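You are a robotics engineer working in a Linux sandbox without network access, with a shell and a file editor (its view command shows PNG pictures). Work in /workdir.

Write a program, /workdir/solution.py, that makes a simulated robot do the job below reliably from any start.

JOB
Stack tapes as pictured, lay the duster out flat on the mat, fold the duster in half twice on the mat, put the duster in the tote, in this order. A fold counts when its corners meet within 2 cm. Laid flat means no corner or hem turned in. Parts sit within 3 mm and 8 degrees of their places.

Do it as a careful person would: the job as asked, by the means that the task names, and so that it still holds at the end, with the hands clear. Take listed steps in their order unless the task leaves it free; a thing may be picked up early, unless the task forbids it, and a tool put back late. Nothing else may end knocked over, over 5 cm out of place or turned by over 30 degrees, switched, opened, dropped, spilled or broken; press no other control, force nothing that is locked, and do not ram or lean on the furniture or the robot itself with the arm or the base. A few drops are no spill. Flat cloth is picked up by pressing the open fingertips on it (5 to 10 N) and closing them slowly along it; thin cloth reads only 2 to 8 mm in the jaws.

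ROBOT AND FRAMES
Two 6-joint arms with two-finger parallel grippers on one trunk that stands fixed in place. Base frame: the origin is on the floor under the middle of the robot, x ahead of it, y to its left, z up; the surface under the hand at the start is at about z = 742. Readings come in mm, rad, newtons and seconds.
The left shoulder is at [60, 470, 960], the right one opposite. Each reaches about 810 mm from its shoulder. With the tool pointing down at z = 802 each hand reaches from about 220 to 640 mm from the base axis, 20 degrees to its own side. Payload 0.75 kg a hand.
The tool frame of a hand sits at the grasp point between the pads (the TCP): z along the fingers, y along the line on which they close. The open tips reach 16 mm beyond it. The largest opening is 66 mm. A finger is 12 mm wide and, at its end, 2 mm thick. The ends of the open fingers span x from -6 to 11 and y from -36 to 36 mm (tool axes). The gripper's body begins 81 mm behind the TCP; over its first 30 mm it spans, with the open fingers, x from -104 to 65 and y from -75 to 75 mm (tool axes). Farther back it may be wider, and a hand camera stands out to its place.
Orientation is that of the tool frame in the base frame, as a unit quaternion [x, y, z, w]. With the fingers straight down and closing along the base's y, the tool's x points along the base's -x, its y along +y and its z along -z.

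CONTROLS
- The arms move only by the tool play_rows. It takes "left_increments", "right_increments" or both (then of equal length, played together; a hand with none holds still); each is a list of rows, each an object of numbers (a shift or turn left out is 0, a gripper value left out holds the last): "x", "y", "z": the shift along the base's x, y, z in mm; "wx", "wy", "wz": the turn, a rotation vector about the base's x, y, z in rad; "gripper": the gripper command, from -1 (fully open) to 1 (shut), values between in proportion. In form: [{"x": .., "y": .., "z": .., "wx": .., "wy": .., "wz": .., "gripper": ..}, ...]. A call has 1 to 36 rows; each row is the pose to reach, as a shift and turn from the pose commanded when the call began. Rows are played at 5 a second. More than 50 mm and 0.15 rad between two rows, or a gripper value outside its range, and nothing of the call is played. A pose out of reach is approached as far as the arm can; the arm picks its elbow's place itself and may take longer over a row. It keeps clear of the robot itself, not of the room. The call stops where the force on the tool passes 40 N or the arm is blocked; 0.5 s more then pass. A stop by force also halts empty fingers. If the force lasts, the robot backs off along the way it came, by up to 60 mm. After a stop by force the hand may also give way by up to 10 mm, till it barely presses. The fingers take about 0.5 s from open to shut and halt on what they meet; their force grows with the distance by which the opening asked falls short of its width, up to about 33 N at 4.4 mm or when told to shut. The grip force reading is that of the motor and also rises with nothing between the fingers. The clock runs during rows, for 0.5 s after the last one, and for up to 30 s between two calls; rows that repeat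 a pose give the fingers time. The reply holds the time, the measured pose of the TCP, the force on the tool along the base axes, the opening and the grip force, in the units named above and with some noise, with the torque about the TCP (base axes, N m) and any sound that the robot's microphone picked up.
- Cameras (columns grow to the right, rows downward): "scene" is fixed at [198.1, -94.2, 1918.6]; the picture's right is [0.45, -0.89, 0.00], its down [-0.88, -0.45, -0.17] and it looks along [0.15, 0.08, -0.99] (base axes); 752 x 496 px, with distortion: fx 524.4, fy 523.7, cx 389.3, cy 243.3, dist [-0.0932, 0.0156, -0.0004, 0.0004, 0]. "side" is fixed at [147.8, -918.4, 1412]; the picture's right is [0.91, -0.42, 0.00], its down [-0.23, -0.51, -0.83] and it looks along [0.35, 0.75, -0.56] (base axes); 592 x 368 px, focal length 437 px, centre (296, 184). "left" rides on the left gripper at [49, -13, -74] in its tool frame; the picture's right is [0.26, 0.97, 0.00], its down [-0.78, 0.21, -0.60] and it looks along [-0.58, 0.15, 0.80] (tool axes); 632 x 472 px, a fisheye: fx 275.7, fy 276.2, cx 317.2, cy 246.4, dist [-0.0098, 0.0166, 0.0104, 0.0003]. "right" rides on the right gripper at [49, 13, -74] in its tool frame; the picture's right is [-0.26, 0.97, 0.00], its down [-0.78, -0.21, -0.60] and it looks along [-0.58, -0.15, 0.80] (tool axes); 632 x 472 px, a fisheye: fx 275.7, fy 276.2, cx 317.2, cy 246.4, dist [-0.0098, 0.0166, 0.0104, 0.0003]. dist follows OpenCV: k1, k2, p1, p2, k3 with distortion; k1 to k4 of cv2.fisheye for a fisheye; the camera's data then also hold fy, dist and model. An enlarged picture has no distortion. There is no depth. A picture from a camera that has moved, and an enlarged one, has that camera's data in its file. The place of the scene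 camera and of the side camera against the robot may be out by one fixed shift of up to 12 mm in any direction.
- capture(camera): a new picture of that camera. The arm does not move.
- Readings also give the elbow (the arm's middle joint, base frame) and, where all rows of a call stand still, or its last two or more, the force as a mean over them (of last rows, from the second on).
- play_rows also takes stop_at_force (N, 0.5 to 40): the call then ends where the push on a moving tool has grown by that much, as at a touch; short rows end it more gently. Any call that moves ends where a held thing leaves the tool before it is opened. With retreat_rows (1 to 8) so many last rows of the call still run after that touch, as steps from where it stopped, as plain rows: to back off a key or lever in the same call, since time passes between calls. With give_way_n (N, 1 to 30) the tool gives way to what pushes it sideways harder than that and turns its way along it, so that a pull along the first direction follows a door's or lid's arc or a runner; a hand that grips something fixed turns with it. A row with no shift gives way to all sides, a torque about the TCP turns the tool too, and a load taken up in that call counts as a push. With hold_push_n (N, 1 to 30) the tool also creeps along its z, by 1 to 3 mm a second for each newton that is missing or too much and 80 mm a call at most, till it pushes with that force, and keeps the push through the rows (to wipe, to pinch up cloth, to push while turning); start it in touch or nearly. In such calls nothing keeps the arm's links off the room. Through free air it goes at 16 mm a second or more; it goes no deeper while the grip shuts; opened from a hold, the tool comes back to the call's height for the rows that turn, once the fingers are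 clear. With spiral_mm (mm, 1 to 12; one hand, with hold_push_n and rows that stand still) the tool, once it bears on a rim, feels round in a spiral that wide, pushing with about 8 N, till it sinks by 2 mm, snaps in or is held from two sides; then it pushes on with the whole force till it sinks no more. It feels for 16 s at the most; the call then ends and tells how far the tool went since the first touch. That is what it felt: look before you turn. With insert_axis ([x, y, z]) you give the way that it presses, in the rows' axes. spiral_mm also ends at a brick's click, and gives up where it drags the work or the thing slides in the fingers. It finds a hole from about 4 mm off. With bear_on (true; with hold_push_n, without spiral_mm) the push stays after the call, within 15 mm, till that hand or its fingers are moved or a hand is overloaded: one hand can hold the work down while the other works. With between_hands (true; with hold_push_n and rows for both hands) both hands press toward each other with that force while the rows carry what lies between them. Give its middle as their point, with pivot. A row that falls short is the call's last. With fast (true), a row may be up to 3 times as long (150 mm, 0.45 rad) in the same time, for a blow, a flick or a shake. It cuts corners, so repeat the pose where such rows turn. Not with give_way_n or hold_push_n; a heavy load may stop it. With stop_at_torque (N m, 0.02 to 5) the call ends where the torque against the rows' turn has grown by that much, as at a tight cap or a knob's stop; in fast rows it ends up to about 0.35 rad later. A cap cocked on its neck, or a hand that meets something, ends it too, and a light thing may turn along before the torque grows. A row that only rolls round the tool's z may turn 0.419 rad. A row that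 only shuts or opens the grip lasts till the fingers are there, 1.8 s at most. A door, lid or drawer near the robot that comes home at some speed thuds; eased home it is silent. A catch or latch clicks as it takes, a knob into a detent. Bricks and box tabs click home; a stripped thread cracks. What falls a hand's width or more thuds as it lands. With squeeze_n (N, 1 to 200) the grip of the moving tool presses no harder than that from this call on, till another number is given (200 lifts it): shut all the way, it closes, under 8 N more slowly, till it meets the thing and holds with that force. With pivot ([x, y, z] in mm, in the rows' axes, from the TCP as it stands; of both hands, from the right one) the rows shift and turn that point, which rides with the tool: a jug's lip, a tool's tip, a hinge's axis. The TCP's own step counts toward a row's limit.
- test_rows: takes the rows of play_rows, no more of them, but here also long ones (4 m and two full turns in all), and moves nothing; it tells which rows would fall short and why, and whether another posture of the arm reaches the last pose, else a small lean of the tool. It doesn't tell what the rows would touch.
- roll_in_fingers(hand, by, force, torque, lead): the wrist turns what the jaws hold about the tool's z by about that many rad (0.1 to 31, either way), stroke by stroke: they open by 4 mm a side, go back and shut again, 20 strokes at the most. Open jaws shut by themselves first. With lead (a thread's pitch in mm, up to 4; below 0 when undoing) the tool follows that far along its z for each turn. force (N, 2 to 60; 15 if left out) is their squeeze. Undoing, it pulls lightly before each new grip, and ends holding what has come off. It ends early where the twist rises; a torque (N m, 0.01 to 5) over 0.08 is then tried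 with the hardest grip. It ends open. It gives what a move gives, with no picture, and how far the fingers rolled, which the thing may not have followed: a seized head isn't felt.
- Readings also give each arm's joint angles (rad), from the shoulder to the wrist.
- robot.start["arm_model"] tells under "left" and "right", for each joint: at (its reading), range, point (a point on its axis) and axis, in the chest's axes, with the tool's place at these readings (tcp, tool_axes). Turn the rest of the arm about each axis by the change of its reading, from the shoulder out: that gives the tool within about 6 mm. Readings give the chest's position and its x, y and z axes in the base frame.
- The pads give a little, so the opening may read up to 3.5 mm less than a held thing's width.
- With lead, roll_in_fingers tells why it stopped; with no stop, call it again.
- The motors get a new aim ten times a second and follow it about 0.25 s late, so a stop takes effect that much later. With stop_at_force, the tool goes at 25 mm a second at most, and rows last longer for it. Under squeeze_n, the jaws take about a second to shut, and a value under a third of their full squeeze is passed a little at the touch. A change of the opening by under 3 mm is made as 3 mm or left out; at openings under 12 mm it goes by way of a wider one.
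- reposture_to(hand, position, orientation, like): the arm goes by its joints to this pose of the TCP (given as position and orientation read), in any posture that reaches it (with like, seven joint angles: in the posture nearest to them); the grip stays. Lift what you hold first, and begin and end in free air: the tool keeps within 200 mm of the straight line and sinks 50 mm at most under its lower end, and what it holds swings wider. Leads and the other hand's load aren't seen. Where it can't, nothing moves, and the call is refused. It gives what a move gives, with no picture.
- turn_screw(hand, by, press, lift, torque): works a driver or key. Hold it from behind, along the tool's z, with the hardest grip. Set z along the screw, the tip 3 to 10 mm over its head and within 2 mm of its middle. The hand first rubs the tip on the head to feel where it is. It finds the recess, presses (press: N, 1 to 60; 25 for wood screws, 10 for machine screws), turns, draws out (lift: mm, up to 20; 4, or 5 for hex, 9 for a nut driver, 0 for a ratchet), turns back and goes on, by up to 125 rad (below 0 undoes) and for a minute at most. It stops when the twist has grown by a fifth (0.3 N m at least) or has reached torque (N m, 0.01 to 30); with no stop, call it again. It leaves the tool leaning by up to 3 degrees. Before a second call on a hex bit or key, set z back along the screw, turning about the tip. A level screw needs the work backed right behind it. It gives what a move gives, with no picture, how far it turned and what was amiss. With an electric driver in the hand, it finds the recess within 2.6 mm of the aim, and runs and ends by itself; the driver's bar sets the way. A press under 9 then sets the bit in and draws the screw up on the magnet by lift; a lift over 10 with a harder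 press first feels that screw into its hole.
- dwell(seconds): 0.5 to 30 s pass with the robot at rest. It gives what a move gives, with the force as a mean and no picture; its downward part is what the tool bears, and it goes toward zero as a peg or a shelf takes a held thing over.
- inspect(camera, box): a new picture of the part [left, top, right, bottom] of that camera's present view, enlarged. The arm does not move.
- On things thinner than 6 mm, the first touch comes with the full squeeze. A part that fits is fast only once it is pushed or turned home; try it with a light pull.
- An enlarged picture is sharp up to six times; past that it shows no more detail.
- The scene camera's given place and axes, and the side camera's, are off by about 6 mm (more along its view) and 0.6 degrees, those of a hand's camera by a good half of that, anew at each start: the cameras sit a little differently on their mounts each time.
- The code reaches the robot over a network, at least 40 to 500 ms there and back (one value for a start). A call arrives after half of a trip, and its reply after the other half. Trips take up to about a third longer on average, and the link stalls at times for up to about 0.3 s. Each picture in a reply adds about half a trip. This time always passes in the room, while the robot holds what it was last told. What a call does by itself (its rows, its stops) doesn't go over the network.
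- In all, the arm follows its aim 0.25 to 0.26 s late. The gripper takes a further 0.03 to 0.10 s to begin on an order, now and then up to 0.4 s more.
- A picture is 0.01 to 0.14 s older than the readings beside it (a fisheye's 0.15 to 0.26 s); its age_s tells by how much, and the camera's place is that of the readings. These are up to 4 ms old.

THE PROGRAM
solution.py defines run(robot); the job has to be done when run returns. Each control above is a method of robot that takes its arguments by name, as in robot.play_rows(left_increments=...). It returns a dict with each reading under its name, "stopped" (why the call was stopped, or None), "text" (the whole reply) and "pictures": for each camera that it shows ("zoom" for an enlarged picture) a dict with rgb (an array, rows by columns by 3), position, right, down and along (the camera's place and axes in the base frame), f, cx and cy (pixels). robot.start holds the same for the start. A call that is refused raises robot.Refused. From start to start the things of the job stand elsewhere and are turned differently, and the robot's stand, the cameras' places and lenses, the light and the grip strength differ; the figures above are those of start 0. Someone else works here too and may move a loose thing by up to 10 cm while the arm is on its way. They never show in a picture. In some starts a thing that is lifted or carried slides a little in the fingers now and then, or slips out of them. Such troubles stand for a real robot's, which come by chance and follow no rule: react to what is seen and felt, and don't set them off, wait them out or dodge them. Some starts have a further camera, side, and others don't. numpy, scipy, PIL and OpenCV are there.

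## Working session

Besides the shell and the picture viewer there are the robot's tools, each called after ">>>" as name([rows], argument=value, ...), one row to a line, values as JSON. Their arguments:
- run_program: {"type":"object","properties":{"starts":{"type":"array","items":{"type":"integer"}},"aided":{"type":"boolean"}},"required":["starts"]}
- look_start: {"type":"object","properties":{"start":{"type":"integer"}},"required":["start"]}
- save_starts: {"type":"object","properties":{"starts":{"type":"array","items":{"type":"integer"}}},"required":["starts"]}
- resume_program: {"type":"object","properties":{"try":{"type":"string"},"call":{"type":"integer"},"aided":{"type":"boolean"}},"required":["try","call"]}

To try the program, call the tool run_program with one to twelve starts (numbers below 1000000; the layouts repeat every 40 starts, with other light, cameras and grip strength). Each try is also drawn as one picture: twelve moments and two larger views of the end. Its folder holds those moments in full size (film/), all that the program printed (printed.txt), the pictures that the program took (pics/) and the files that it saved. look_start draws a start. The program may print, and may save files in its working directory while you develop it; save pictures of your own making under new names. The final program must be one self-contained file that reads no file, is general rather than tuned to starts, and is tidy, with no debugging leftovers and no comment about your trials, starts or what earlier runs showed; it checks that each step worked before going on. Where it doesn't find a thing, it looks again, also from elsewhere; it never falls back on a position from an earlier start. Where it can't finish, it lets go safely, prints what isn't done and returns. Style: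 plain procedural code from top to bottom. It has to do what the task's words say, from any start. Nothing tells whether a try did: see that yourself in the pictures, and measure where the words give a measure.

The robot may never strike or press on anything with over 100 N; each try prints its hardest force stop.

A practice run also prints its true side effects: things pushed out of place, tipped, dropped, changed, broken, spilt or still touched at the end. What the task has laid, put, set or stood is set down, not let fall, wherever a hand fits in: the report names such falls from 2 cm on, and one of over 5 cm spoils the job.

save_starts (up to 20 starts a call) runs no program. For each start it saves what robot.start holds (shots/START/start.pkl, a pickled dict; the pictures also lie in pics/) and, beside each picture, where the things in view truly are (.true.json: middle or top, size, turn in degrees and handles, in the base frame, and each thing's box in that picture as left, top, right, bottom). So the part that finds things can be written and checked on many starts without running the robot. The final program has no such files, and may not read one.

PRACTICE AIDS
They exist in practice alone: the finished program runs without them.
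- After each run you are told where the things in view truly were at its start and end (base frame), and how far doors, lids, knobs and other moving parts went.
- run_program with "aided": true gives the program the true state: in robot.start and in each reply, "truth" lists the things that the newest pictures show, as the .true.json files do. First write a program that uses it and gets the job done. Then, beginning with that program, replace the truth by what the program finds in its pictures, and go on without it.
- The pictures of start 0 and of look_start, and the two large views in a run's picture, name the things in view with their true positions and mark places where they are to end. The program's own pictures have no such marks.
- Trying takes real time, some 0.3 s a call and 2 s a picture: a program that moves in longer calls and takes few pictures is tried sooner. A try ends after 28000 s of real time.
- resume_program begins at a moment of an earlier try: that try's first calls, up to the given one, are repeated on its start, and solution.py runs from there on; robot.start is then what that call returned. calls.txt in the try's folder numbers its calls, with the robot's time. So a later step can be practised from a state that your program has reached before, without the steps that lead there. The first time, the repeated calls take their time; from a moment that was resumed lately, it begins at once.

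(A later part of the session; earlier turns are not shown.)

```bash
cd /workdir; cat src/f_cloth.py src/g_grip.py
```

```text
# ---------------------------------------------------------------- seeing the duster

def yellowness(colours):
    red, green, blue = np.moveaxis(colours, -1, 0)
    return (np.minimum(red, 1.15 * green) - blue) / (np.maximum(red, green) + 20) * (green > 0.5 * red)


def cloth_outline(pic, middle, half, z=MAT_Z + 2, least_area=6000):
    """The outline of the largest yellow patch, anticlockwise with a point every mm, or None."""
    colours, origin = plan_view(pic, middle, half, z, 1.0)
    mask = (smooth(yellowness(colours), 0.8) > 0.3).astype(np.uint8)
    mask = cv2.morphologyEx(mask, cv2.MORPH_OPEN, np.ones((3, 3), np.uint8))
    contours = cv2.findContours(mask, cv2.RETR_EXTERNAL, cv2.CHAIN_APPROX_NONE)[0]
    if not contours or max(map(cv2.contourArea, contours)) < least_area:
        return None
    points = max(contours, key=cv2.contourArea)[:, 0, ::-1] + origin
    if cv2.contourArea(points.astype(np.float32), True) < 0:
        points = points[::-1]
    points = gaussian_filter1d(points, 1.2, axis=0, mode="wrap")
    closed = np.vstack([points, points[:1]])
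    run = np.r_[0, np.cumsum(norm(np.diff(closed, axis=0)))]
    return np.column_stack([np.interp(np.arange(0, run[-1], 1.0), run, closed[:, i]) for i in (0, 1)])


def see_duster(idle=HANDS):
    """Take the idle hands out of the view; a close picture of the duster and its outline."""
    park(idle)
    for camera in ("scene", "scene", "left", "right"):
        rough = cloth_outline(look(camera), on_mat(0, 60), (280, 600))
        if rough is None:
            continue
        middle = (rough.min(0) + rough.max(0)) / 2
        radius = norm(rough - middle).max() + 25
        pic = look_closely(at(middle, MAT_Z), radius)
        outline = cloth_outline(pic, middle, radius)
        if outline is not None:
            log_cloth(pic, outline)  # DEV
            return pic, outline
    raise Unfinished("the duster was not found")


def openness(outline):
    """The share of the whole duster's area that the outline holds."""
    return cv2.contourArea(outline.astype(np.float32)) / DUSTER_SIDE ** 2


def angles_along(outline, span):
    """The inner angle at each point of the outline, between the points span mm before and after it."""
    before, after = np.roll(outline, span, 0) - outline, np.roll(outline, -span, 0) - outline
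    return (bearing(before.T) - bearing(after.T)) % (2 * np.pi)


def hem_likeness(pic, outline):
    """How much each point of the outline looks like a bare hem, from 0 to 1.

    Unlike most folds a hem runs straight, has no shading along its rim and cuts the twill at 45 degrees."""
    inward = across(unit(np.roll(outline, -6, 0) - np.roll(outline, 6, 0)).T).T
    places = outline[:, None] + np.arange(2, 21)[:, None] * inward[:, None]
    pixels = project(pic, np.insert(places.reshape(-1, 2), 2, MAT_Z + 2, axis=1)).reshape(places.shape)
    strip = np.log(np.nan_to_num(sample(pic["rgb"][..., :2].sum(2, dtype=float), pixels)) + 5)
    shading = np.ptp(gaussian_filter1d(strip[:, :9], 6, axis=0, mode="wrap"), axis=1)
    ripple = (smooth(strip, 1) - smooth(strip, 3))[:, 1:]
    ripple /= np.sqrt(smooth(ripple ** 2, 4) + 0.005 ** 2)
    run, depth = np.indices(ripple.shape)
    waves = [np.exp(2j * np.pi * (run + slope * depth) / TWILL_PITCH) for slope in (-1, 1)]
    twill = np.max([abs(gaussian_filter1d((ripple * wave).mean(1), 13, mode="wrap")) for wave in waves], axis=0)
    bend = angles_along(outline, 10) - np.pi
    return gaussian_filter1d(np.exp(-(shading / 0.065) ** 2 - (bend / 0.35) ** 2) * np.minimum(twill / 0.16, 1), 5, mode="wrap")


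def stretch(outline, first, last):
    """The part of the outline from one index to another."""
    return np.roll(outline, -first, 0)[:(last - first) % len(outline) + 1]


def bulge(points):
    """How far points stray from the line between the first and the last."""
    return abs((points - points[0]) @ across(unit(points[-1] - points[0]))).max()


def fit_box(outline):
    """The corners, anticlockwise, where the four main sides of a roughly oblong outline meet."""
    corners = cv2.boxPoints(cv2.minAreaRect(outline.astype(np.float32))).astype(float)
    corners = corners if cv2.contourArea(corners.astype(np.float32), True) > 0 else corners[::-1]
    for _ in range(2):
        ends = [norm(outline - corner).argmin() for corner in corners]
        lines = []
        for first, last in zip(ends, np.roll(ends, -1)):
            side = stretch(outline, first, last)
            side = side[len(side) // 7:len(side) - len(side) // 7]
            if len(side) < 20:
                return corners
            lines.append(cv2.fitLine(side.astype(np.float32), cv2.DIST_HUBER, 0, 0.01, 0.01).reshape(2, 2))
        for k in range(4):
            (way, point), (next_way, next_point) = lines[k - 1], lines[k]
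            if abs(across(next_way) @ way) > 0.5:
                corners[k] = point + way * (across(next_way) @ (next_point - point)) / (across(next_way) @ way)
    return corners


def depths_in(outline, corners):
    """How deep each point of the outline lies within the polygon with these corners."""
    return np.array([cv2.pointPolygonTest(corners.astype(np.float32), (float(x), float(y)), True) for x, y in outline])


def box_misfit(outline, corners):
    """How far the outline stays from each corner, and how far it strays from the sides."""
    return np.array([norm(outline - corner).min() for corner in corners]), abs(depths_in(outline, corners)).max()


def from_mat(points):
    """Places in the mat's own axes."""
    middle, yaw = state["mat"]
    return (np.asarray(points)[..., :2] - middle) @ np.array([heading(yaw), across(heading(yaw))]).T


def sides_of(corners):
    return norm(np.roll(corners, -1, 0) - corners)


def overhang(points):
    """How far points lie outside the mat."""
    return (abs(from_mat(points)) - MAT_HALF).max()


def lies_flat(outline, tolerance):
    """Whether the outline is the whole square on the mat, with every corner out."""
    corners = fit_box(outline)
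    gaps, stray = box_misfit(outline, corners)
    note('flat? open %.3f' % openness(outline), 'sides', sides_of(corners), 'gaps', gaps, 'stray %.1f' % stray, 'at', from_mat(corners).round().tolist())  # DEV
    return (openness(outline) > 0.98 - tolerance / 600 and sides_of(corners).min() > DUSTER_SIDE - 4 - 0.6 * tolerance
            and max(*gaps, stray) < tolerance and overhang(corners) < 14)


def weave_at(pic, corner, axes, reach, z):
    """The cloth's fine speckle round a corner, a pixel a mm along two axes from -reach to 50 + reach."""
    steps = np.arange(-reach, 50 + reach, 0.5)
    places = corner + steps[:, None, None] * axes[0] + steps[None, :, None] * axes[1]
    pixels = project(pic, np.insert(places.reshape(-1, 2), 2, z, axis=1)).reshape(places.shape).astype(np.float32)
    colours = cv2.remap(pic["rgb"].astype(np.float32), pixels, None, cv2.INTER_LINEAR)
    shade = smooth(np.log(colours[..., :2].sum(2) + 5), 1.0)[::2, ::2]
    cloth = cv2.erode((yellowness(colours)[::2, ::2] > 0.3).astype(np.float32), np.ones((5, 5), np.uint8))
    return np.clip(shade - smooth(shade * cloth, 2.2) / np.maximum(smooth(cloth, 2.2), 1e-3), -0.03, 0.03) * cloth


def inward_axes(corners, index):
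    """The directions of the two sides that leave a box's corner, at right angles."""
    first = unit(unit(corners[(index + 1) % 4] - corners[index]) - across(unit(corners[index - 1] - corners[index])))
    return np.array([first, across(first)])


def note_weave(outline):
    """Note the speckle at the flat duster's corners, by which they are known when they lie on other layers."""
    corners = fit_box(outline)
    weaves = [weave_at(look_closely(at(corners[i] + 25 * inward_axes(corners, i).sum(0), MAT_Z), 65), corners[i], inward_axes(corners, i), 0, MAT_Z + 2)
              for i in np.argsort(from_mat(corners)[:, 0])]
    state["weave"] = dict(near=weaves[:2], far=weaves[2:])


def top_corner(outline, towards, hem, z):
    """Where the top layer has a corner of the flat duster's near or far hem, at the outline's corner that lies towards a bearing; or None."""
    corners, reach = fit_box(outline), 36
    index = np.argmax(corners @ heading(towards))
    corner, axes = corners[index], inward_axes(corners, index)
    pic = look_closely(at(corner + 25 * axes.sum(0), MAT_Z), 75)
    best = (0.0,)
    for angle in np.radians(np.arange(-15, 16, 3)):
        turned = axes @ np.array([heading(angle), across(heading(angle))])
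        view = weave_at(pic, corner, turned, reach, z)
        for weave in state["weave"][hem] + [weave.T for weave in state["weave"][hem]]:
            score = cv2.matchTemplate(view[10:, 10:], np.ascontiguousarray(weave[10:, 10:]), cv2.TM_CCORR_NORMED)
            if score.max() > best[0]:
                best = score.max(), corner + (np.array(np.unravel_index(score.argmax(), score.shape)) - reach) @ turned
                r, c = np.unravel_index(score.argmax(), score.shape); fine = cv2.matchTemplate(view[r:r + 28, c:c + 28], np.ascontiguousarray(weave[4:24, 4:24]), cv2.TM_CCORR_NORMED).max()  # DEV
    keep_pic('p_top', pic, corner=corner, axes=axes, weave=state['weave'], hem=hem); note('top corner', hem, 'score %.2f fine %.2f' % (best[0], fine), from_mat(best[1]), 'box', from_mat(corner))  # DEV
    return best[1] if best[0] > 0.33 else None


# ---------------------------------------------------------------- taking hold of the duster

def clear_of_body(pose):
    """Whether the gripper keeps clear of the plate on which the arms stand."""
    points = pose[0] + GRIPPER_HULL @ pose[1].T
    return not ((points[:, 0] < BODY_FRONT_X + 18) & (points[:, 2] < BODY_TOP_Z + 12)).any()


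def parting_lean(span):
    """How far two hands lean toward each other so that their bodies keep apart with the fingertips span apart."""
    return np.interp(span, (120, 240), (0.55, 0))


def keep_apart(left, right):
    """Whether the grippers at these poses leave a gap between them."""
    axis = at(unit((left[0] - right[0])[:2]), 0)
    return ((left[0] + GRIPPER_HULL @ left[1].T) @ axis).min() > ((right[0] + GRIPPER_HULL @ right[1].T) @ axis).max() + 8


def nearest():
    """The least x on the mat at which a hem can be taken, clear of the robot's body and of the mat's rim."""
    return max(-154, BODY_FRONT_X + 105 - state["mat"][0][0])


def spot_at(outline, index, freedom=0.8):
    """A place just inside the outline, the bearing that leads inward there, and how far a grip may turn from it."""
    point, before, after = (outline[(index + step) % len(outline)] for step in (0, -28, 28))
    inward = across(unit(unit(after - point) + unit(point - before)))
    return point + (17 if freedom > 0.6 else 10) * inward, bearing(inward), freedom


def plan_grip(hand, outline, spot, inside=HEM_SPAN / 2 - GRIP_MARGIN, least=0.0):
    """The best way for the hand to take the cloth at a spot: (cost, place, rotation, inward direction), or None.

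    The place lies inside mm within the edge, and the hand leans by least or more."""
    anchor, middle, freedom = spot
    polygon, options = outline.astype(np.float32), []
    for angle in middle + np.linspace(-freedom, freedom, 9):
        way = heading(angle)
        depth = next((d for d in range(40) if cv2.pointPolygonTest(polygon, tuple(anchor - d * way), False) < 0), 40)
        place = anchor + (inside - depth) * way
        yaw = outward(hand, place) + wrap(angle + np.pi / 2 - outward(hand, place), np.pi)
        lean = least_lean(hand, at(place, MAT_Z), yaw, most=0.72, spare=12)
        lean = lean if lean is None else max(lean, least)
        on_table = from_mat(place)[0] > -MAT_HALF[0] - 5
        if lean is not None and on_table and clear_of_body(tip_pose(at(place, MAT_Z), turn(at(-0.08 * across(way), 0)) @ tool(yaw, lean))):
            options.append((lean + 0.4 * abs(angle - middle), place, tool(yaw, lean), way))
    return min(options, key=lambda option: option[0]) if options else None


def holds_cloth(hands):
    return all(1.0 < grip_width(hand) < 20 for hand in hands)


def roll_of(hand):
    """The slope of the line between the two fingertips."""
    return np.arcsin(where(hand)[1][2, 1])


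def press(rolls, push, rows=3):
    """Press the fingertips on the cloth at these slopes; returns each hand's slope and height."""
    paths = {}
    for hand, roll in rolls.items():
        place, rotation = aimed(hand)
        axis = unit(np.cross(rotation[:, 1], UP))
        paths[hand] = [tip_pose(place + rotation @ TIP, turn(np.clip(roll - roll_of(hand), -0.14, 0.14) * axis) @ rotation)] * rows
    play(paths, hold_push_n=push, insert_axis=[0, 0, -1])
    return {hand: np.array([roll_of(hand), tip(hand)[2]]) for hand in rolls}


def bed_fingers(hands, push=7.0):
    """Rock the pressing hands to find the slope at which they sink lowest, where both fingertips bear."""
    rolls = {hand: 0.0 for hand in hands}
    press(rolls, push, 7)
    for _ in range(2):
        up, down = (press({hand: rolls[hand] + rock for hand in hands}, push) for rock in (0.065, -0.065))
        shifts = {hand: (up[hand][0] + down[hand][0]) / 2 - (up[hand][1] - down[hand][1]) / grip_width(hand) - rolls[hand] for hand in hands}
        rolls = {hand: rolls[hand] + np.clip(shifts[hand], -0.07, 0.07) for hand in hands}
        note('bed', {h: (np.degrees([up[h][0], down[h][0], rolls[h]]).round(1).tolist(), round(float(up[h][1]), 2), round(float(down[h][1]), 2)) for h in hands})  # DEV
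        if max(map(abs, shifts.values())) < 0.04:
            break
    for _ in range(3):
        press(rolls, push)
        if max(abs(roll_of(hand) - rolls[hand]) for hand in hands) < 0.01:
            break


def hover(grips, opening):
    """Bring the fingertips over their places (hand: (xy, rotation))."""
    routes = {}
    for hand, (xy, rotation) in grips.items():
        above = at(xy - 90 * rotation[:2, 2], MAT_Z + 150)
        routes[hand] = [leaning(hand, above, rotation), leaning(hand, at(xy, MAT_Z + 60), rotation)]
    return move(routes, rest=1, widths={hand: opening for hand in grips})


def touch_down(grips):
    """Lower the fingertips onto their places (hand: (xy, rotation)) and bed them; tells whether they got there."""
    for height in (32, 15, 1):
        for hand in grips:
            trust_reading(hand)
        if not move({hand: [tip_pose(at(xy, MAT_Z + height), rotation)] for hand, (xy, rotation) in grips.items()}, step=12):
            return False
    for hand in grips: show(hand, 'near %s' % (tip(hand) - at(grips[hand][0], MAT_Z)))  # DEV
    bed_fingers(grips)
    return True


def shut_and_lift(hands):
    """Shut the fingers and raise the hands clear; tells whether every hand has the cloth."""
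    set_grip({hand: 0.0 for hand in hands}, 1)
    move({hand: [leaning(hand, aimed(hand)[0] + aimed(hand)[1] @ TIP + 45 * UP, aimed(hand)[1])] for hand in hands}, step=12, rest=1)
    for hand in hands:
        trust_reading(hand)
        show(hand, 'lifted')  # DEV
    return holds_cloth(hands)


def pinch_up(hands):
    """Close the pressing fingers slowly, which gathers the top layer, and lift."""
    for _ in range(4):
        start = max(map(grip_width, hands)) - 4
        openings = np.linspace(max(start, 12), 12, max(1, round((start - 7) / 5)))
        if play({hand: [aimed(hand)] * len(openings) for hand in hands}, {hand: openings for hand in hands}):
            break
        play({hand: [aimed(hand)] * 4 for hand in hands}, hold_push_n=7, insert_axis=[0, 0, -1])
    for hand in hands: show(hand, 'pinched')  # DEV
    return shut_and_lift(hands)


def outer_finger(hand, way):
    """The tip of the finger that lies against the direction way."""
    closing = where(hand)[1][:, 1]
    return tip(hand) - np.sign(closing[:2] @ way) * grip_width(hand) / 2 * closing


def scissor(ways, travels, steps):
    """Press with each hand's finger that lies against its direction and move it by the hand's travel.

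    Each step gives the share of that travel, the opening and the roll that lifts the other finger."""
    starts = {hand: (outer_finger(hand, way), where(hand)[1]) for hand, way in ways.items()}
    trace = {hand: [] for hand in ways}  # DEV
    for share, opening, roll in steps:
        paths = {}
        for hand, way in ways.items():
            start, rotation = starts[hand]
            rolled = turn(at(-roll * across(way), 0)) @ rotation
            finger = at(start[:2] + share * travels[hand], outer_finger(hand, way)[2])
            paths[hand] = [leaning(hand, finger + np.sign(rolled[:2, 1] @ way) * opening / 2 * rolled[:, 1], rolled)] * 3
        play(paths, {hand: opening for hand in ways}, hold_push_n=4, insert_axis=[0, 0, -1])
        for hand, way in ways.items(): d = outer_finger(hand, way) - starts[hand][0]; e = d[:2] - share * travels[hand]; trace[hand].append('%.0f/%.0f/%.0f' % (e @ way, e @ across(way), d[2]))  # DEV
    note('swept', {h: ' '.join(t) for h, t in trace.items()})  # DEV


def sweep_up(inward, span=HEM_SPAN):
    """While one finger pins the cloth, the other sweeps up every layer of its edge (hand: direction into the cloth); then lift."""
    scissor(inward, {hand: (span - 8) * way for hand, way in inward.items()}, line((0, span, 0), (1, 12, 0.12), 6))
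    return shut_and_lift(inward)


def take(plans, sweep=None):
    """Carry out planned grips (hand: plan), by a pinch or by a sweep that wide; tells whether every hand has the cloth."""
    grips = {hand: plan[1:3] for hand, plan in plans.items()}
    note('take', {h: (from_mat(p[1]).round().tolist(), round(float(np.degrees(bearing(p[3])))), round(float(norm(tilt_of(p[2]))), 2)) for h, p in plans.items()}, sweep)  # DEV
    held = (hover(grips, sweep or HEM_SPAN) and touch_down(grips)
            and (sweep_up({hand: plan[3] for hand, plan in plans.items()}, sweep) if sweep else pinch_up(plans)))
    state["missed"] = [] if held else state["missed"] + [plan[1] for plan in plans.values()]
    return held


def shifted(hand, by, height):
    """The hand's pose with the fingertips moved by a plane vector and set to a height over the mat."""
    place, rotation = aimed(hand)
    return tip_pose(at((place + rotation @ TIP)[:2] + by, MAT_Z + height), rotation)


def slide(goals):
    """Draw the top layer along under the pressing fingertips until they are at goals (hand: xy)."""
    for _ in range(4):
        rest = {hand: goal - tip(hand)[:2] for hand, goal in goals.items()}
        longest = max(map(norm, rest.values()))
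        if longest < 2:
            break
        shares = np.minimum(np.arange(1, longest / 6 + 2) * 6 / longest, 1)
        if not play({hand: [shifted(hand, share * rest[hand], tip(hand)[2] - MAT_Z) for share in shares] for hand in goals},
                    hold_push_n=DEV.get('push', 3), insert_axis=[0, 0, -1]):
            break


def come_down(grips, ways):
    """Bring the shut fingertips down on places (hand: (xy, rotation)), aslant along ways; tells whether they got there."""
    for height, lead in ((50, 7), (24, 7), (13, 7), (2, 0)):
        over = {hand: (xy - lead * unit(ways[hand]), rotation) for hand, (xy, rotation) in grips.items()}
        if not (hover(over, 0) if height == 50 else move({hand: [tip_pose(at(xy, MAT_Z + height), rotation)] for hand, (xy, rotation) in over.items()}, 8)):
            return False
        for hand in grips:
            trust_reading(hand, height > 20)
    return True


def pat(grips, draws, goals):
    """Flatten the cloth at places (hand: (xy, rotation)) with shut fingers, then draw these spots to goals.

    The fingertips first go on by draws (hand: plane vector), so that a curled edge trails behind them."""
    if not come_down(grips, draws):
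        return
    play({hand: [aimed(hand)] * 3 for hand in grips}, hold_push_n=DEV.get('push', 3), insert_axis=[0, 0, -1])
    landed = {hand: tip(hand)[:2] - grips[hand][0] for hand in grips}
    z0 = {hand: round(tip(hand)[2] - MAT_Z, 1) for hand in grips}  # DEV
    slide({hand: grips[hand][0] + landed[hand] + draws[hand] for hand in grips})
    z1 = {hand: round(tip(hand)[2] - MAT_Z, 1) for hand in grips}  # DEV
    for hand in grips: snap(hand, 'pat', (190, 110, 450, 310)) if DEV.get('patpics') else 0  # DEV
    slide({hand: goals[hand] + landed[hand] for hand in grips})
    for hand in grips: note('patted', hand, 'landed', landed[hand], 'miss', tip(hand)[:2] - goals[hand] - landed[hand], 'z', z0[hand], z1[hand], round(tip(hand)[2] - MAT_Z, 1))  # DEV
    move({hand: [shifted(hand, 0, 50)] for hand in grips}, 15)


def hand_yaw(hand):
    """The hand's yaw, counted from its arm's bearing so that it tells how far the wrist is wound."""
    place, rotation = aimed(hand)
    return outward(hand, place) + wrap(yaw_of(rotation) - outward(hand, place))


def carry(routes, yaws, step=25.0, rest=0):
    """Take the fingertips through points (hand: list), turning the hands evenly to yaws; tells whether they still hold."""
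    poses = {}
    for hand, points in routes.items():
        start = hand_yaw(hand)
        poses[hand] = []
        for index, point in enumerate(points):
            twist = np.clip(start + (index + 1) / len(points) * (yaws[hand] - start) - outward(hand, point), -2.6, 2.6)
            gap = (routes.get(OTHER[hand], points)[index] - point)[:2]
            rotation = tool(outward(hand, point) + twist, parting_lean(norm(gap)) * (len(routes) > 1), bearing(gap))
            poses[hand].append(leaning(hand, point, rotation))
    move(poses, step, rest)
    return holds_cloth(routes)


def release(hands=HANDS):
    """Open the fingers slowly and draw the hands back, up and apart."""
    openings = np.linspace(14, 30, 3)
    play({hand: [aimed(hand)] * len(openings) for hand in hands}, {hand: openings for hand in hands})
    routes = {}
    for hand in hands:
        place, rotation = aimed(hand)
        point = place + rotation @ TIP
        away = 45 * unit((point - tip(OTHER[hand]))[:2]) * (len(hands) > 1)
        routes[hand] = [leaning(hand, point + 60 * UP, rotation), leaning(hand, point + at(away - 70 * rotation[:2, 2], 130), rotation)]
    move(routes, 20)


def give_up(hands=HANDS):
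    """Set down whatever the hands still hold and let go of it."""
    note('GIVE UP', {h: grip_width(h) for h in hands})  # DEV
    holding = [hand for hand in hands if 0.3 < grip_width(hand) < 20 and tip(hand)[2] > MAT_Z + 15]
    empty = [hand for hand in hands if hand not in holding]
    if empty:
        release(empty)
    if holding:
        park(empty)
        middle = np.mean([tip(hand) for hand in holding], axis=0)
        shift = at((on_mat(nearest() + 80, 0)[0], 0) - middle[:2], 0) * (middle[2] > MAT_Z + 100)
        carry({hand: [tip(hand) + shift, at(tip(hand) + shift, MAT_Z + 18)] for hand in holding}, {hand: hand_yaw(hand) for hand in holding})
        release(holding)
    return False
```

```bash
cd /workdir; cat src/h_spread.py
```

```text
# ---------------------------------------------------------------- laying the duster flat

def hem_spot(outline, index):
    return spot_at(outline, index, 0.45)


def first_plan(hand, outline, merit, least, spot=hem_spot, top_only=False):
    """The hand's grip at the best point of the outline that it reaches and whose merit passes least, or None."""
    for place in state["missed"]:
        merit = merit - 0.4 * (norm(outline - place) < 35)
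    for index in 5 * np.argsort(-merit[::5]):
        if merit[index] < least:
            break
        plan = plan_grip(hand, outline, spot(outline, index), HEM_SPAN / 2 + (5 if top_only else -GRIP_MARGIN))
        if plan:
            note('choose', hand, 'merit %.2f of %.2f' % (merit[index], merit.max()))  # DEV
            return plan
    return None


def loose_end(hand, outline, hems, top_only=False):
    """A grip on a bare hem beside a corner, or else at the end that sticks out most; or None."""
    square = np.exp(-((angles_along(outline, 16) - 1.65) / 0.4) ** 2)
    corner = square * np.sqrt(np.roll(hems, 20) * np.roll(hems, -20))
    beside = np.max([np.roll(corner, sense * step) for sense in (-1, 1) for step in range(INSET - 6, INSET + 3)], axis=0)
    out = norm(outline - outline.mean(0))
    return (first_plan(hand, outline, np.sqrt(hems * beside) * (0.5 + out / 400), 0.3, top_only=top_only)
            or first_plan(hand, outline, out / 200 + 0.25 * square, -1, spot_at, top_only))


def fetch(plan):
    """The right hand draws the duster to where the left one reaches it."""
    if not take({"right": plan}):
        return give_up(["right"])
    goal = at((on_mat(nearest() + 55, 0)[0], 90), MAT_Z + 10)
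    carry({"right": [tip("right") + 160 * UP, goal + 160 * UP, goal]}, {"right": outward("right", goal)})
    release(["right"])


def trail_left(yaw):
    """The left hand hangs the duster up and trails it down leftward, which lays its lowest part bare."""
    start = at((on_mat(nearest() + 60, 0)[0], max(-140, on_mat(0, -185)[1])), MAT_Z + 420)
    end = at(start[:2] + (0, 550), MAT_Z + 22)
    top = at(tip("left")[:2] + 0.45 * (start - tip("left"))[:2], MAT_Z + 460)
    if not carry({"left": line(tip("left"), top, 4) + line(top, start, 4)}, {"left": yaw}, 35, 5):
        return False
    bend = start + (0, 130, -45)
    return carry({"left": line(start, bend, 2) + line(bend, end, 6)}, {"left": yaw}, 25, 1)


def open_out(plan):
    """Hold the duster by two hems and trail it down doubled askew, which lays a whole hem bare."""
    if not take({"left": plan}):
        return give_up(["left"])
    yaws = sorted((0.0, -2.7), key=lambda yaw: abs(yaw - hand_yaw("left"))) + [-1.3]
    for yaw, least in zip(yaws, (0.45, 0.35, 0.15)):
        if not trail_left(yaw):
            return give_up(["left"])
        DEV['tag'] = 'T%.1f' % yaw  # DEV
        pic, outline = see_duster(["right"])
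        DEV['tag'] = ''  # DEV
        apart = norm(outline - tip("left")[:2])
        note('tail %.0f' % apart.max())  # DEV
        if apart.max() < 0.9 * DUSTER_SIDE:
            break
        merit = hem_likeness(pic, outline) * np.interp(apart, (180, 250, 350, 410), (0, 1, 1, 0.35))
        second = first_plan("right", outline, merit, least)
        if second and take({"right": second}):
            return spread(False, True)
        if second:
            give_up(["right"])
            park(["right"])
    release(["left"])


def pull(hand):
    """The force across the arm's plane, where the joints' friction hardly shows."""
    force = np.array(state["reading"].get(hand + "_mean force", state["reading"][hand + "_wrist_force"]))
    return -SIDE[hand] * force[:2] @ across(heading(outward(hand, tip(hand))))


def carry_both(stops, span, yaws, step=25.0, rest=0):
    """Take the hands, span apart across the mat, through stops (x and y on the mat, height)."""
    return carry({hand: [at(on_mat(x, y + SIDE[hand] * span / 2), MAT_Z + height) for x, y, height in stops] for hand in HANDS},
                 yaws, step, rest)


def spread(by_hem, away):
    """Lift the duster with both hands, draw it taut and trail it down over the mat, toward the robot or away from it."""
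    held = (tip("left") - tip("right"))[:2]
    middle, span = (tip("left") + tip("right"))[:2] / 2, norm(held) - 6
    swing = wrap(state["mat"][1] + np.pi / 2 - bearing(held))
    yaws = {hand: hand_yaw(hand) + swing for hand in HANDS}
    free = DUSTER_SIDE - 20
    side = np.clip(-state["mat"][0][1], -12, 12) if by_hem else max(25, 20 - state["mat"][0][1])
    high = on_mat(-60, side)
    routes = {hand: [at(middle + share ** 2 * (high - middle) + SIDE[hand] * span / 2 * heading(bearing(held) + swing * share ** 2),
                        MAT_Z + (free + 30) * min(1, 1.3 * share)) for share in np.linspace(0.15, 1, 7)] for hand in HANDS}
    if not carry(routes, yaws, 30, 3):
        return give_up()
    while span < 1.45 * DUSTER_SIDE and pull("left") + pull("right") < 2.5 and holds_cloth(HANDS):
        note('  span', round(span), round(norm(tip('left') - tip('right')), 1), 'pull %.1f %.1f' % (pull('left'), pull('right')), grip_width('left'), grip_width('right'))  # DEV
        span += 9
        carry_both([(-60, side, free + 30)], span, yaws, 30, 2)
    span = norm(tip("left") - tip("right")) - 3
    note('taut', round(span), 'away', away, 'swing %.2f' % swing, 'pull %.1f %.1f' % (pull('left'), pull('right')))  # DEV
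    near = nearest() + TAB
    if away:
        end = near + min(DUSTER_SIDE, DUSTER_SIDE ** 2 / (span + INSET)) - 2 * TAB
        approach = [(-222, side, free + 30), (-222, side, end - near - 10)]
        trail = [(-120, side, end - near - 35), (end - 25, side, 32)]
    else:
        end = near
        approach = [(205, side, free + 30), (195, side, free + 8)]
        trail = [(85, side, free - 25), (end + 25, side, 32)]
    if not carry_both(approach, span, yaws, 25, 3):
        return give_up()
    for hand in HANDS:
        trust_reading(hand, 0.5)
    carry_both(trail, span, yaws, 22)
    for hand in HANDS:
        trust_reading(hand)
    carry_both([(end, side, 14)], span, yaws, 12, 1)
    for hand in HANDS: show(hand, 'down %s' % from_mat(tip(hand)))  # DEV
    release()


def hem_grips(outline, hems):
    """Grips for both hands, far apart on one straight hem, or None."""
    count, options, plans = len(outline), [], {}
    flaws = 1.5 * np.maximum(abs(angles_along(outline, INSET + 6) - np.pi), 0.3) ** 2 - 0.3 * hems
    for place in state["missed"]:
        flaws += 0.25 * (norm(outline - place) < 16)
    for first in range(0, count, 5):
        for last in np.arange(first + 170, first + 280, 5) % count:
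            hem = stretch(outline, first, last)
            length, likeness = norm(hem[-1] - hem[0]), stretch(hems, first, last).mean()
            if 0.9 * len(hem) < length < DUSTER_SIDE - 2 * INSET + 6 and likeness > 0.38 and bulge(hem) < 24:
                facing = across(unit(hem[-1] - hem[0]))[0]
                options.append((length / 200 + likeness + 0.15 * facing - flaws[first] - flaws[last], first, last))
    for merit, first, last in sorted(options, reverse=True):
        if merit < 1.4:
            break
        lean = round(parting_lean(norm(outline[first] - outline[last])), 1)
        for ends in ((first, last), (last, first)):
            if abs(wrap(bearing(outline[ends[0]] - outline[ends[1]]) - np.pi / 2)) < 1.9:
                for hand, index in zip(HANDS, ends):
                    if (hand, index, lean) not in plans:
                        plans[hand, index, lean] = plan_grip(hand, outline, hem_spot(outline, index), least=lean)
                pair = [plans[hand, index, lean] for hand, index in zip(HANDS, ends)]
                if all(pair) and keep_apart(*(tip_pose(at(plan[1], MAT_Z), plan[2]) for plan in pair)):
                    note('hem merit %.2f of %.2f' % (merit, max(options)[0]), 'length %.0f' % norm(outline[first] - outline[last]), 'like %.2f' % stretch(hems, first, last).mean())  # DEV
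                    return dict(zip(HANDS, pair))
    note('no hem', max(options, default=None))  # DEV
    return None


def pat_dent(outline, treated):
    """Pat out the deepest dent of the outline that was not treated twice; tells whether there was one."""
    depths = depths_in(outline, fit_box(outline))
    depths *= sum((norm(outline - place) < 25 for place in treated), np.zeros(len(outline))) < 2
    index = depths.argmax()
    plans = {hand: plan_grip(hand, outline, spot_at(outline, index, 0.3), 17) for hand in HANDS}
    plans = sorted(((plan, hand) for hand, plan in plans.items() if plan), key=lambda option: option[0][0])
    if depths[index] < 7.5 or not plans:
        return False
    (_, place, rotation, way), hand = plans[0]
    treated.append(outline[index])
    note('PAT', 'pat', hand, outline[index].round().tolist(), 'depth %.1f %.1f' % (depths[index], depths[index]), 'lean %.2f' % norm(tilt_of(rotation)))  # DEV
    pat({hand: (place, rotation)}, {hand: np.clip(2 * depths[index], 12, 26) * way}, {hand: place - 5 * way})
    return True


def near_hem_is_clean(outline):
    """Whether the hem that faces the robot lies whole, straight and where both hands reach it upright."""
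    ends = near_end(outline)
    first, last = (norm(outline - ends[hand]).argmin() for hand in HANDS)
    return (max(norm(outline - corner).min() for corner in ends.values()) < 11 and bulge(stretch(outline, first, last)) < 16
            and abs(norm(ends["left"] - ends["right"]) - DUSTER_SIDE) < 22 and abs(hem_yaw(ends)) < 0.4
            and all(nearest() - 22 < from_mat(corner)[0] < nearest() + 70 for corner in ends.values()))


def lay_flat():
    """Open the duster step by step until it lies flat on the mat; its outline."""
    rounds, spreads, touch_ups, patted, respread_last = 0, 0, 0, [], False
    for _ in range(DEV.get('steps', 40)):
        pic, outline = see_duster()
        if time.time() - DEV['t0'] > DEV.get('limit', 1e9): break  # DEV
        if lies_flat(outline, 30) and len(patted) < 5 and pat_dent(outline, patted):
            continue
        if lies_flat(outline, 12 + 3 * touch_ups):
            return outline
        hems, nearly, patted = hem_likeness(pic, outline), openness(outline) > 0.85, []
        respread_last = openness(outline) > 0.8 and not respread_last and near_hem_is_clean(outline)
        if respread_last:
            note('ACTION', 'respread')  # DEV
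            respread(outline)
            continue
        plans = spreads < (5 if nearly else 3) and hem_grips(outline, hems)
        note('ACTION', 'hem' if plans else 'open')  # DEV
        if plans:
            spreads, touch_ups = spreads + 1, touch_ups + nearly
            if take(plans):
                spread(True, (outline.mean(0) - tip("right")[:2]) @ across((tip("left") - tip("right"))[:2]) > 0)
            else:
                give_up()
            continue
        rounds, spreads = rounds + 1, 0
        plan = loose_end("left", outline, hems, rounds % 4 == 0)
        if plan:
            open_out(plan)
        elif loose_end("right", outline, hems):
            fetch(loose_end("right", outline, hems))
        else:
            break
    raise Unfinished("the duster could not be laid flat")
```

```bash
cd /workdir; cat src/i_fold.py src/j_job.py full.py
```

```text
# ---------------------------------------------------------------- folding

def corner_in(pic, guess, out, side, z=MAT_Z + 3):
    """Where a picture shows the corner expected at guess, with edges facing out and side, and how much its tip is cut off; or None."""
    outline = cloth_outline(pic, guess - 15 * (out + side), 70, z, 1000)
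    if outline is None:
        return None
    local = (outline - guess) @ np.array([out, side]).T
    inside = local[local.sum(1).argmax()] - local
    edges = [local[(abs(inside[:, 1 - i] - 14) < 7) & (inside[:, i] < 25), i] for i in (0, 1)]
    if min(map(len, edges)) == 0:
        return None
    around = local[norm(inside) < 50]
    return guess + edges[0].max() * out + edges[1].max() * side, (around.max(0).sum() - around.sum(1).max()) / np.sqrt(2)


def hem_yaw(ends):
    """The bearing across a hem with these ends (hand: place), the left hand's end being on the left."""
    return bearing(ends["left"] - ends["right"]) - np.pi / 2


def see_corners(guesses, sense, tolerance, hands=HANDS):
    """Each hand looks at its corner of a hem that faces along its yaw (sense 1) or against it; the corners, or None."""
    way, corners = heading(hem_yaw(guesses)), dict(guesses)
    for hand in hands:
        pic = look(hand)
        found = corner_in(pic, guesses[hand], sense * way, SIDE[hand] * across(way))
        if tolerance > 30: keep_pic('p_' + hand, pic, guess=guesses[hand], way=way)  # DEV
        note('corner', hand, found and ((found[0] - guesses[hand]) @ np.array([way, across(way)]).T, from_mat(found[0]), round(float(found[1]), 1)))  # DEV
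        if found is None or norm(found[0] - guesses[hand]) > tolerance:
            return None
        corners[hand], state["cut"][hand] = found
    return corners


def hem_rotation(hand, yaw):
    """The hand's rotation on a hem: closing across it, and leaning along it so that the wrists keep apart."""
    return tool(yaw - SIDE[hand] * np.pi / 2, state["hem"]["lean"][hand])


def hem_points(corners, ahead):
    """Where the hands hold a hem with these corners, moved ahead along its yaw."""
    way = heading(hem_yaw(corners))
    return {hand: corners[hand] + ahead * way - SIDE[hand] * state["hem"]["inset"][hand] * across(way) for hand in HANDS}


def hem_at(middle, yaw):
    """The corners of the held hem when it has this middle and yaw."""
    return {hand: middle + SIDE[hand] * state["hem"]["length"] / 2 * across(heading(yaw)) for hand in HANDS}


def held_hem():
    """The middle of the held hem and the bearing across it."""
    tips, insets = {hand: tip(hand)[:2] for hand in HANDS}, state["hem"]["inset"]
    yaw = hem_yaw(tips)
    return (tips["left"] + tips["right"] + (insets["left"] - insets["right"]) * across(heading(yaw))) / 2, yaw


def carry_hem(stops, step=18.0, rest=0):
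    """Take the held hem through stops (corners, ahead, height); tells whether both hands still have it."""
    move({hand: [leaning(hand, at(hem_points(corners, ahead)[hand], MAT_Z + height), hem_rotation(hand, hem_yaw(corners)))
                 for corners, ahead, height in stops] for hand in HANDS}, step, rest)
    return holds_cloth(HANDS)


def take_hem(corners, insets, leans, close):
    """Pick up the hem between these corners (hand: xy) with both hands; tells whether they have it.

    close(inward) shuts and lifts the hands, given each one's direction into the cloth."""
    hem = state["hem"] = dict(inset=dict(insets), lean=leans, reach={})
    empty = HANDS

    def grips():
        return {hand: (hem_points(corners, HEM_SPAN / 2 - GRIP_MARGIN)[hand], hem_rotation(hand, hem_yaw(corners))) for hand in empty}

    for _ in range(3):
        corners = hover(grips(), HEM_SPAN) and see_corners(corners, -1, 25, empty)
        if not corners or not touch_down(grips()):
            return False
        corners = see_corners(corners, -1, 7, empty) or corners
        way = heading(hem_yaw(corners))
        hem.setdefault("span", norm(tip("left") - tip("right")))
        for hand in empty:
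            hem["inset"][hand] = SIDE[hand] * (corners[hand] - tip(hand)[:2]) @ across(way)
            hem["reach"][hand] = (tip(hand)[:2] - corners[hand]) @ way + HEM_SPAN / 2
        note('hold', {k: {h: round(float(state['hem'][k][h]), 1) for h in HANDS} for k in ('reach', 'inset')}, round(state['hem']['span']))  # DEV
        close({hand: way for hand in empty})
        empty = [hand for hand in HANDS if not holds_cloth([hand])]
        if not empty:
            hem["length"] = hem["span"] + sum(hem["inset"].values())
            return True
        if len(empty) == 1:
            move({OTHER[empty[0]]: [shifted(OTHER[empty[0]], 0, 12)]}, 12)
    return False


def see_target(guesses, sense, tab):
    """Hold the hem back from the one with corners near guesses, on which it is to lie, and look at these corners."""
    held = carry_hem([(guesses, -(tab + 75) * sense, 78)], rest=2)
    keep_state('mid'); mark_top() if state['hem']['length'] > 250 else 0  # DEV
    return held and see_corners(guesses, sense, 70)


def lay_on(corners, sense, tab, left_share):
    """Bring the held hem down, tab short of the one with these corners, along its yaw (sense 1) or against it.

    left_share is the weight of the left corner against the right one in lining the hems up."""
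    yaw = hem_yaw(corners)
    middle = corners["right"] + left_share * (corners["left"] - corners["right"])
    corners = hem_at(middle + (0.5 - left_share) * state["hem"]["length"] * across(heading(yaw)), yaw)
    for distance, height in ((tab + 28, 42), (tab + 11, 25), (tab, 15)):
        for hand in HANDS:
            trust_reading(hand)
        carry_hem([(corners, -distance * sense, height)], 12, 1)
    for hand in HANDS: note('low', hand, from_mat(tip(hand)), (tip(hand) - at(hem_points(corners, -tab * sense)[hand], MAT_Z + 15)) @ turn(hem_yaw(corners) * UP), grip_width(hand))  # DEV
    keep_state('low')  # DEV
    return holds_cloth(HANDS)


def near_end(outline):
    """The two corners (hand: xy) of the outline's side that faces the robot."""
    corners = fit_box(outline)
    right, left = sorted(corners[np.argsort(from_mat(corners)[:, 0])[:2]], key=lambda corner: corner[1])
    return dict(left=left, right=right)


def open_hand():
    """The hand on whose side the folded duster's open edges lie: the side to which the mat stands."""
    return "left" if state["mat"][0][1] > 0 else "right"


def fold_place():
    """The middle of the first fold's open hem and the bearing across it: askew, so that both hands reach it steeply."""
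    side = SIDE[open_hand()]
    far_y = side * min(side * on_mat(0, side * (MAT_HALF[1] - 15))[1], 245)
    near = np.array([on_mat(nearest(), 0)[0], far_y - side * DUSTER_SIDE * np.sin(FOLD_SKEW)])
    return near + DUSTER_SIDE / 2 * heading(side * FOLD_SKEW), side * (FOLD_SKEW - np.pi / 2)


def take_near_hem(outline):
    """Pick up the flat duster's near hem; tells whether both hands have it."""
    inset = DEV.get('inset', 18)
    return take_hem(near_end(outline), dict(left=inset, right=inset), dict(left=0.0, right=0.0), pinch_up)


def hang_up(goal, yaw, ahead):
    """Lift the duster by the held hem till it hangs free, ahead of goal along yaw; tells whether the hands still have it."""
    start, start_yaw = held_hem()
    return carry_hem([(hem_at(start + share ** 2 * (goal - start), start_yaw + share ** 2 * (yaw - start_yaw)), ahead * share ** 2,
                       (HANG + 22) * min(1, 0.15 + 1.15 * share)) for share in np.linspace(0.15, 1, 7)], 30, 5)


def carry_by_stages(corners, stages, step, trust):
    """Take the held hem through stages of stops (ahead of corners, height), making up for the arms' lag before each."""
    for stops in stages:
        for hand in HANDS:
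            trust_reading(hand, trust)
        if not carry_hem([(corners, ahead, height) for ahead, height in stops], step, 1):
            return False
    return True


def respread(outline):
    """Hang the nearly flat duster up by its near hem and trail it down again."""
    goal, yaw, far = on_mat(nearest() - 2, np.clip(-state["mat"][0][1], -12, 12)), state["mat"][1], DUSTER_SIDE + 30
    stages = ((far - 10, HANG + 8), (far - 120, HANG - 25), (TAB + 30, 34)), ((TAB + 5, 14),)
    if not (take_near_hem(outline) and hang_up(goal, yaw, far) and carry_by_stages(hem_at(goal, yaw), stages, 20, 0.7)):
        return give_up()
    release()


def trail_lower_half(goal, yaw):
    """Hang the duster up and trail half of it down, its hem's middle aimed at goal; the corners of that hem, or None."""
    half, guesses = DUSTER_SIDE / 2, hem_at(goal, yaw)
    stops = ((-68, HANG + 8), (60, HANG - 28), (95, HANG - 45), (half + 10, HANG - half))
    if not (hang_up(goal, yaw, -80) and carry_by_stages(guesses, [stops], 18, 0.5)):
        return None
    for hand in HANDS:
        trust_reading(hand, 0.5)
    return see_target(guesses, -1, TAB + 10)


def fold_once(outline):
    """Hang the flat duster up by its near hem, turn it and lay it down doubled over, the crease toward the tote.

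    Returns the corners of the lower half."""
    if not take_near_hem(outline):
        return give_up()
    goal, yaw = fold_place()
    for _ in range(3):
        corners = trail_lower_half(goal, yaw)
        if not holds_cloth(HANDS):
            return give_up()
        if corners and max(state["cut"].values()) < 14 and norm(corners["left"] - corners["right"]) > DUSTER_SIDE - 24:
            break
        note('RELAND')  # DEV
    if not corners:
        return give_up()
    yaw = hem_yaw(corners)
    top = hem_at((corners["left"] + corners["right"]) / 2 + DEV.get('shear', 6) * SIDE[open_hand()] * across(heading(yaw)), yaw)
    near = OTHER[open_hand()]
    state["hem"]["lean"][near] = least_lean(near, at(hem_points(top, 10)[near], MAT_Z), yaw - SIDE[near] * np.pi / 2, spare=20) or 0.0
    if not lay_on(top, -1, DEV.get('tab1', TAB + 4), 0.5):
        return give_up()
    f1_report('low')  # DEV
    release()
    return corners


def layer_left_behind(hand, way):
    """Whether the hand's camera shows cloth on the mat behind the edge that it holds, which is moving along way."""
    pic = look(hand)
    colours, _ = plan_view(pic, tip(hand)[:2] - 50 * way, 12, MAT_Z + 2, 1.0)
    keep_pic('p_behind', pic, tip=tip(hand), way=way); note('behind %.2f' % (yellowness(colours) > 0.3).mean())  # DEV
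    return (yellowness(colours) > 0.3).mean() > 0.3


def draw_nearer(start, yaw):
    """Draw the oblong by its end, which lay at start, until both hands reach over its other end; the corners expected there, or None."""
    for length in range(int(DUSTER_SIDE), 0, -10):
        guesses = hem_at(start + length * heading(yaw), yaw)
        if all(in_reach(hand, tip_pose(at(point, MAT_Z + 15), hem_rotation(hand, yaw)), 15) for hand, point in hem_points(guesses, -45).items()):
            break
    room = min(point[0] - BODY_FRONT_X - 90 for point in hem_points(guesses, 0).values()) / np.cos(yaw)
    back = np.clip(room, 190, DEV.get('back', 250))
    height = np.interp(back, (190, 220, 250), (170, 143, 105))
    note('draw', length, 'back', back)  # DEV
    if not carry_hem([(guesses, (60 - length - back) / 2, 0.7 * height), (guesses, -back, height)], rest=1):
        return None
    held_report('drawn')  # DEV
    for hand in HANDS:
        trust_reading(hand, 0.5)
    return carry_hem([(guesses, -165, min(145, height + 20))]) and guesses


def fold_again(outline):
    """Draw the oblong nearer by its near end, then turn that end over onto the other; the corners below, or False."""
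    first, second, ends = open_hand(), OTHER[open_hand()], near_end(outline)
    inset = DEV.get('inset2', 12); lean = 0.52 + (inset - 28) * 0.0055
    if not take_hem(ends, {first: inset, second: 8}, {first: lean - 0.04, second: lean + 0.04}, sweep_up):
        return give_up()
    keep_state('held'); held_report('held'); snap(first, 'held', (170, 90, 490, 330))  # DEV
    start = (ends["left"] + ends["right"]) / 2
    yaw = bearing(fit_box(outline).mean(0) - start)
    carry_hem([(hem_at(start, yaw), 85, 50)], rest=1)
    if layer_left_behind(first, heading(yaw)):
        carry_hem([(hem_at(start, yaw), 20, 15)], rest=1)
        return give_up()
    tab = state["hem"]["reach"][first] + DEV.get('tab', -1)
    guesses = draw_nearer(start, yaw)
    corners = guesses and see_target(guesses, 1, tab)
    aside = DEV.get('aside', 3) * SIDE[first] * across(heading(yaw))
    if not corners or not lay_on({hand: corners[hand] + aside for hand in HANDS}, 1, tab, float(first == "left")):
        return give_up()
    held_report('low'); f2_report('low'); snap(first, 'low', (170, 90, 490, 330))  # DEV
    release()
    return corners


def is_folded(outline, length):
    """Whether the outline is a neat oblong of this length and half the duster's width."""
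    corners = fit_box(outline)
    gaps, stray = box_misfit(outline, corners)
    excess = np.sort(sides_of(corners)) - np.repeat([DUSTER_SIDE / 2, length], 2)
    note('folded? open %.3f' % openness(outline), 'sides', sides_of(corners), 'gaps', gaps, 'stray %.1f' % stray, 'at', from_mat(corners).round().tolist())  # DEV
    return -20 < excess.min() and excess.max() < 20 and stray < 20


# ---------------------------------------------------------------- into the tote

def put_in_tote(outline):
    """Sweep up the folded duster's last crease and trail the duster into the tote over its rim, which combs the hems flat."""
    ends = near_end(outline)
    yaw = hem_yaw(ends)
    plan = plan_grip("right", outline, ((ends["left"] + ends["right"]) / 2 + 10 * heading(yaw), yaw, 0.05), PLEAT_SPAN / 2 - GRIP_MARGIN)
    if not plan or not take({"right": plan}, PLEAT_SPAN):
        return give_up(["right"])
    keep_state('held'); f2_report('held')  # DEV
    free, start = DUSTER_SIDE / 2 - PLEAT_SPAN + 22, tip("right")[:2]
    lift = [at(start + 25 * heading(yaw), MAT_Z + free - 34), at(start + 50 * heading(yaw), MAT_Z + free + 45)]
    sense, yaws = np.sign(np.sin(hand_yaw("right") - yaw)), {"right": state["tote"][1]}
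    DEV['sense'] = sense  # DEV
    if not (carry({"right": lift}, {"right": hand_yaw("right")}, 20)
            and carry({"right": line(tip("right"), at(tote_point(COMPARTMENT_X, -165 * sense), MAT_Z + free + 45), 5)}, yaws, 20, 3)):
        return give_up(["right"])
    for stops in (((-160, free + 8), (-105, free), (-70, free - 20), (-40, free - 48)), ((-10, 48), (20, 30)), ((38, 14),)):
        trust_reading("right", 0.7)
        carry({"right": [at(tote_point(COMPARTMENT_X, y * sense), TOTE_FLOOR_Z + height) for y, height in stops]}, yaws, 12, 1)
    held = holds_cloth(["right"])
    release(["right"])
    return held


def take_from_tote(outline):
    """Lift the duster out of the tote and put it back on the mat."""
    place = tote_point(COMPARTMENT_X, 0)
    inside = outline[(abs((outline - place) @ np.array([heading(state["tote"][1]), across(heading(state["tote"][1]))]).T) < 110).all(1)]
    if len(inside) > 100:
        place = inside.mean(0)
        if take({"right": (0, place, reaching("right", at(place, MAT_Z - 12))[1], heading(0))}):
            goal = at(on_mat(nearest() + 70, 0), MAT_Z + 12)
            carry({"right": [tip("right") + 260 * UP, goal + 270 * UP, goal]}, {"right": outward("right", goal)})
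        give_up(["right"])


# ---------------------------------------------------------------- the job

def corner_miss(outline, below, towards, hem, layers):
    """How far the top layer's corner lies from the one below; where it does not show, how far the outline's does."""
    top = top_corner(outline, towards, hem, MAT_Z + 1 + 2 * layers)
    miss = (outline[(outline @ heading(towards)).argmax()] if top is None else top) - below
    note('REP seen', top is not None, (fold_axes() @ miss).round())  # DEV
    return norm(miss)


def fold_duster():
    """Lay the duster flat and fold it twice; tells whether its corners meet."""
    outline = lay_flat()
    note_weave(outline)
    tc('FLAT')  # DEV
    below = fold_once(outline)
    outline = see_duster()[1]
    f1_report('F1') if 'top' in DEV else 0  # DEV
    if not below or not is_folded(outline, DUSTER_SIDE):
        return False
    if max(corner_miss(outline, below[hand], hem_yaw(below) + SIDE[hand] * 0.75 * np.pi, "near", 2) for hand in HANDS) > DEV.get('tol', 20):
        return False
    for _ in range(3):
        below = fold_again(outline)
        outline = see_duster()[1]
        if below or not is_folded(outline, DUSTER_SIDE):
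            break
    f2_report('F2')  # DEV
    return (below and is_folded(outline, DUSTER_SIDE / 2)
            and corner_miss(outline, below[open_hand()], hem_yaw(below) + SIDE[open_hand()] * np.pi / 4, "far", 4) <= DEV.get('tol', 20))


def from_compartment(points):
    """Places in the axes of the tote, counted from the middle of its free compartment."""
    way = heading(state["tote"][1])
    return (points - tote_point(COMPARTMENT_X, 0)) @ np.array([way, across(way)]).T


def stow_duster():
    """Put the folded duster in the tote; tells whether it lies there, still folded."""
    for attempt in range(4):
        see_tote()
        outline = see_duster()[1]
        inside, neat = abs(from_compartment(outline)).max() < TOTE_HALF[1] + 3, is_folded(outline, DUSTER_SIDE / 2)
        if inside: f2_report('END'); [top_corner(outline, bearing(np.array([1, SIDE[open_hand()]]) @ fold_axes(true_corners())), 'far', MAT_Z + 11)]  # DEV
        if inside or not neat or overhang(outline.mean(0)) > 0 or attempt == 3:
            return inside and neat
        put_in_tote(outline)


@guarded
def run(robot):
    DEV['rng'] = rng = np.random.default_rng(int(abs(robot.start['left_position'][0]) * 10)); DEV['limit'] = 1150; DEV['tol'] = 40
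    begin(robot); calibrate(); cal_report()
    for level in range(4): stack_tape(level)
    while time.time() - DEV['t0'] < DEV['limit']:
        if fold_duster():
            note('STOW ok', stow_duster()); break
        note('F. ok False')
```

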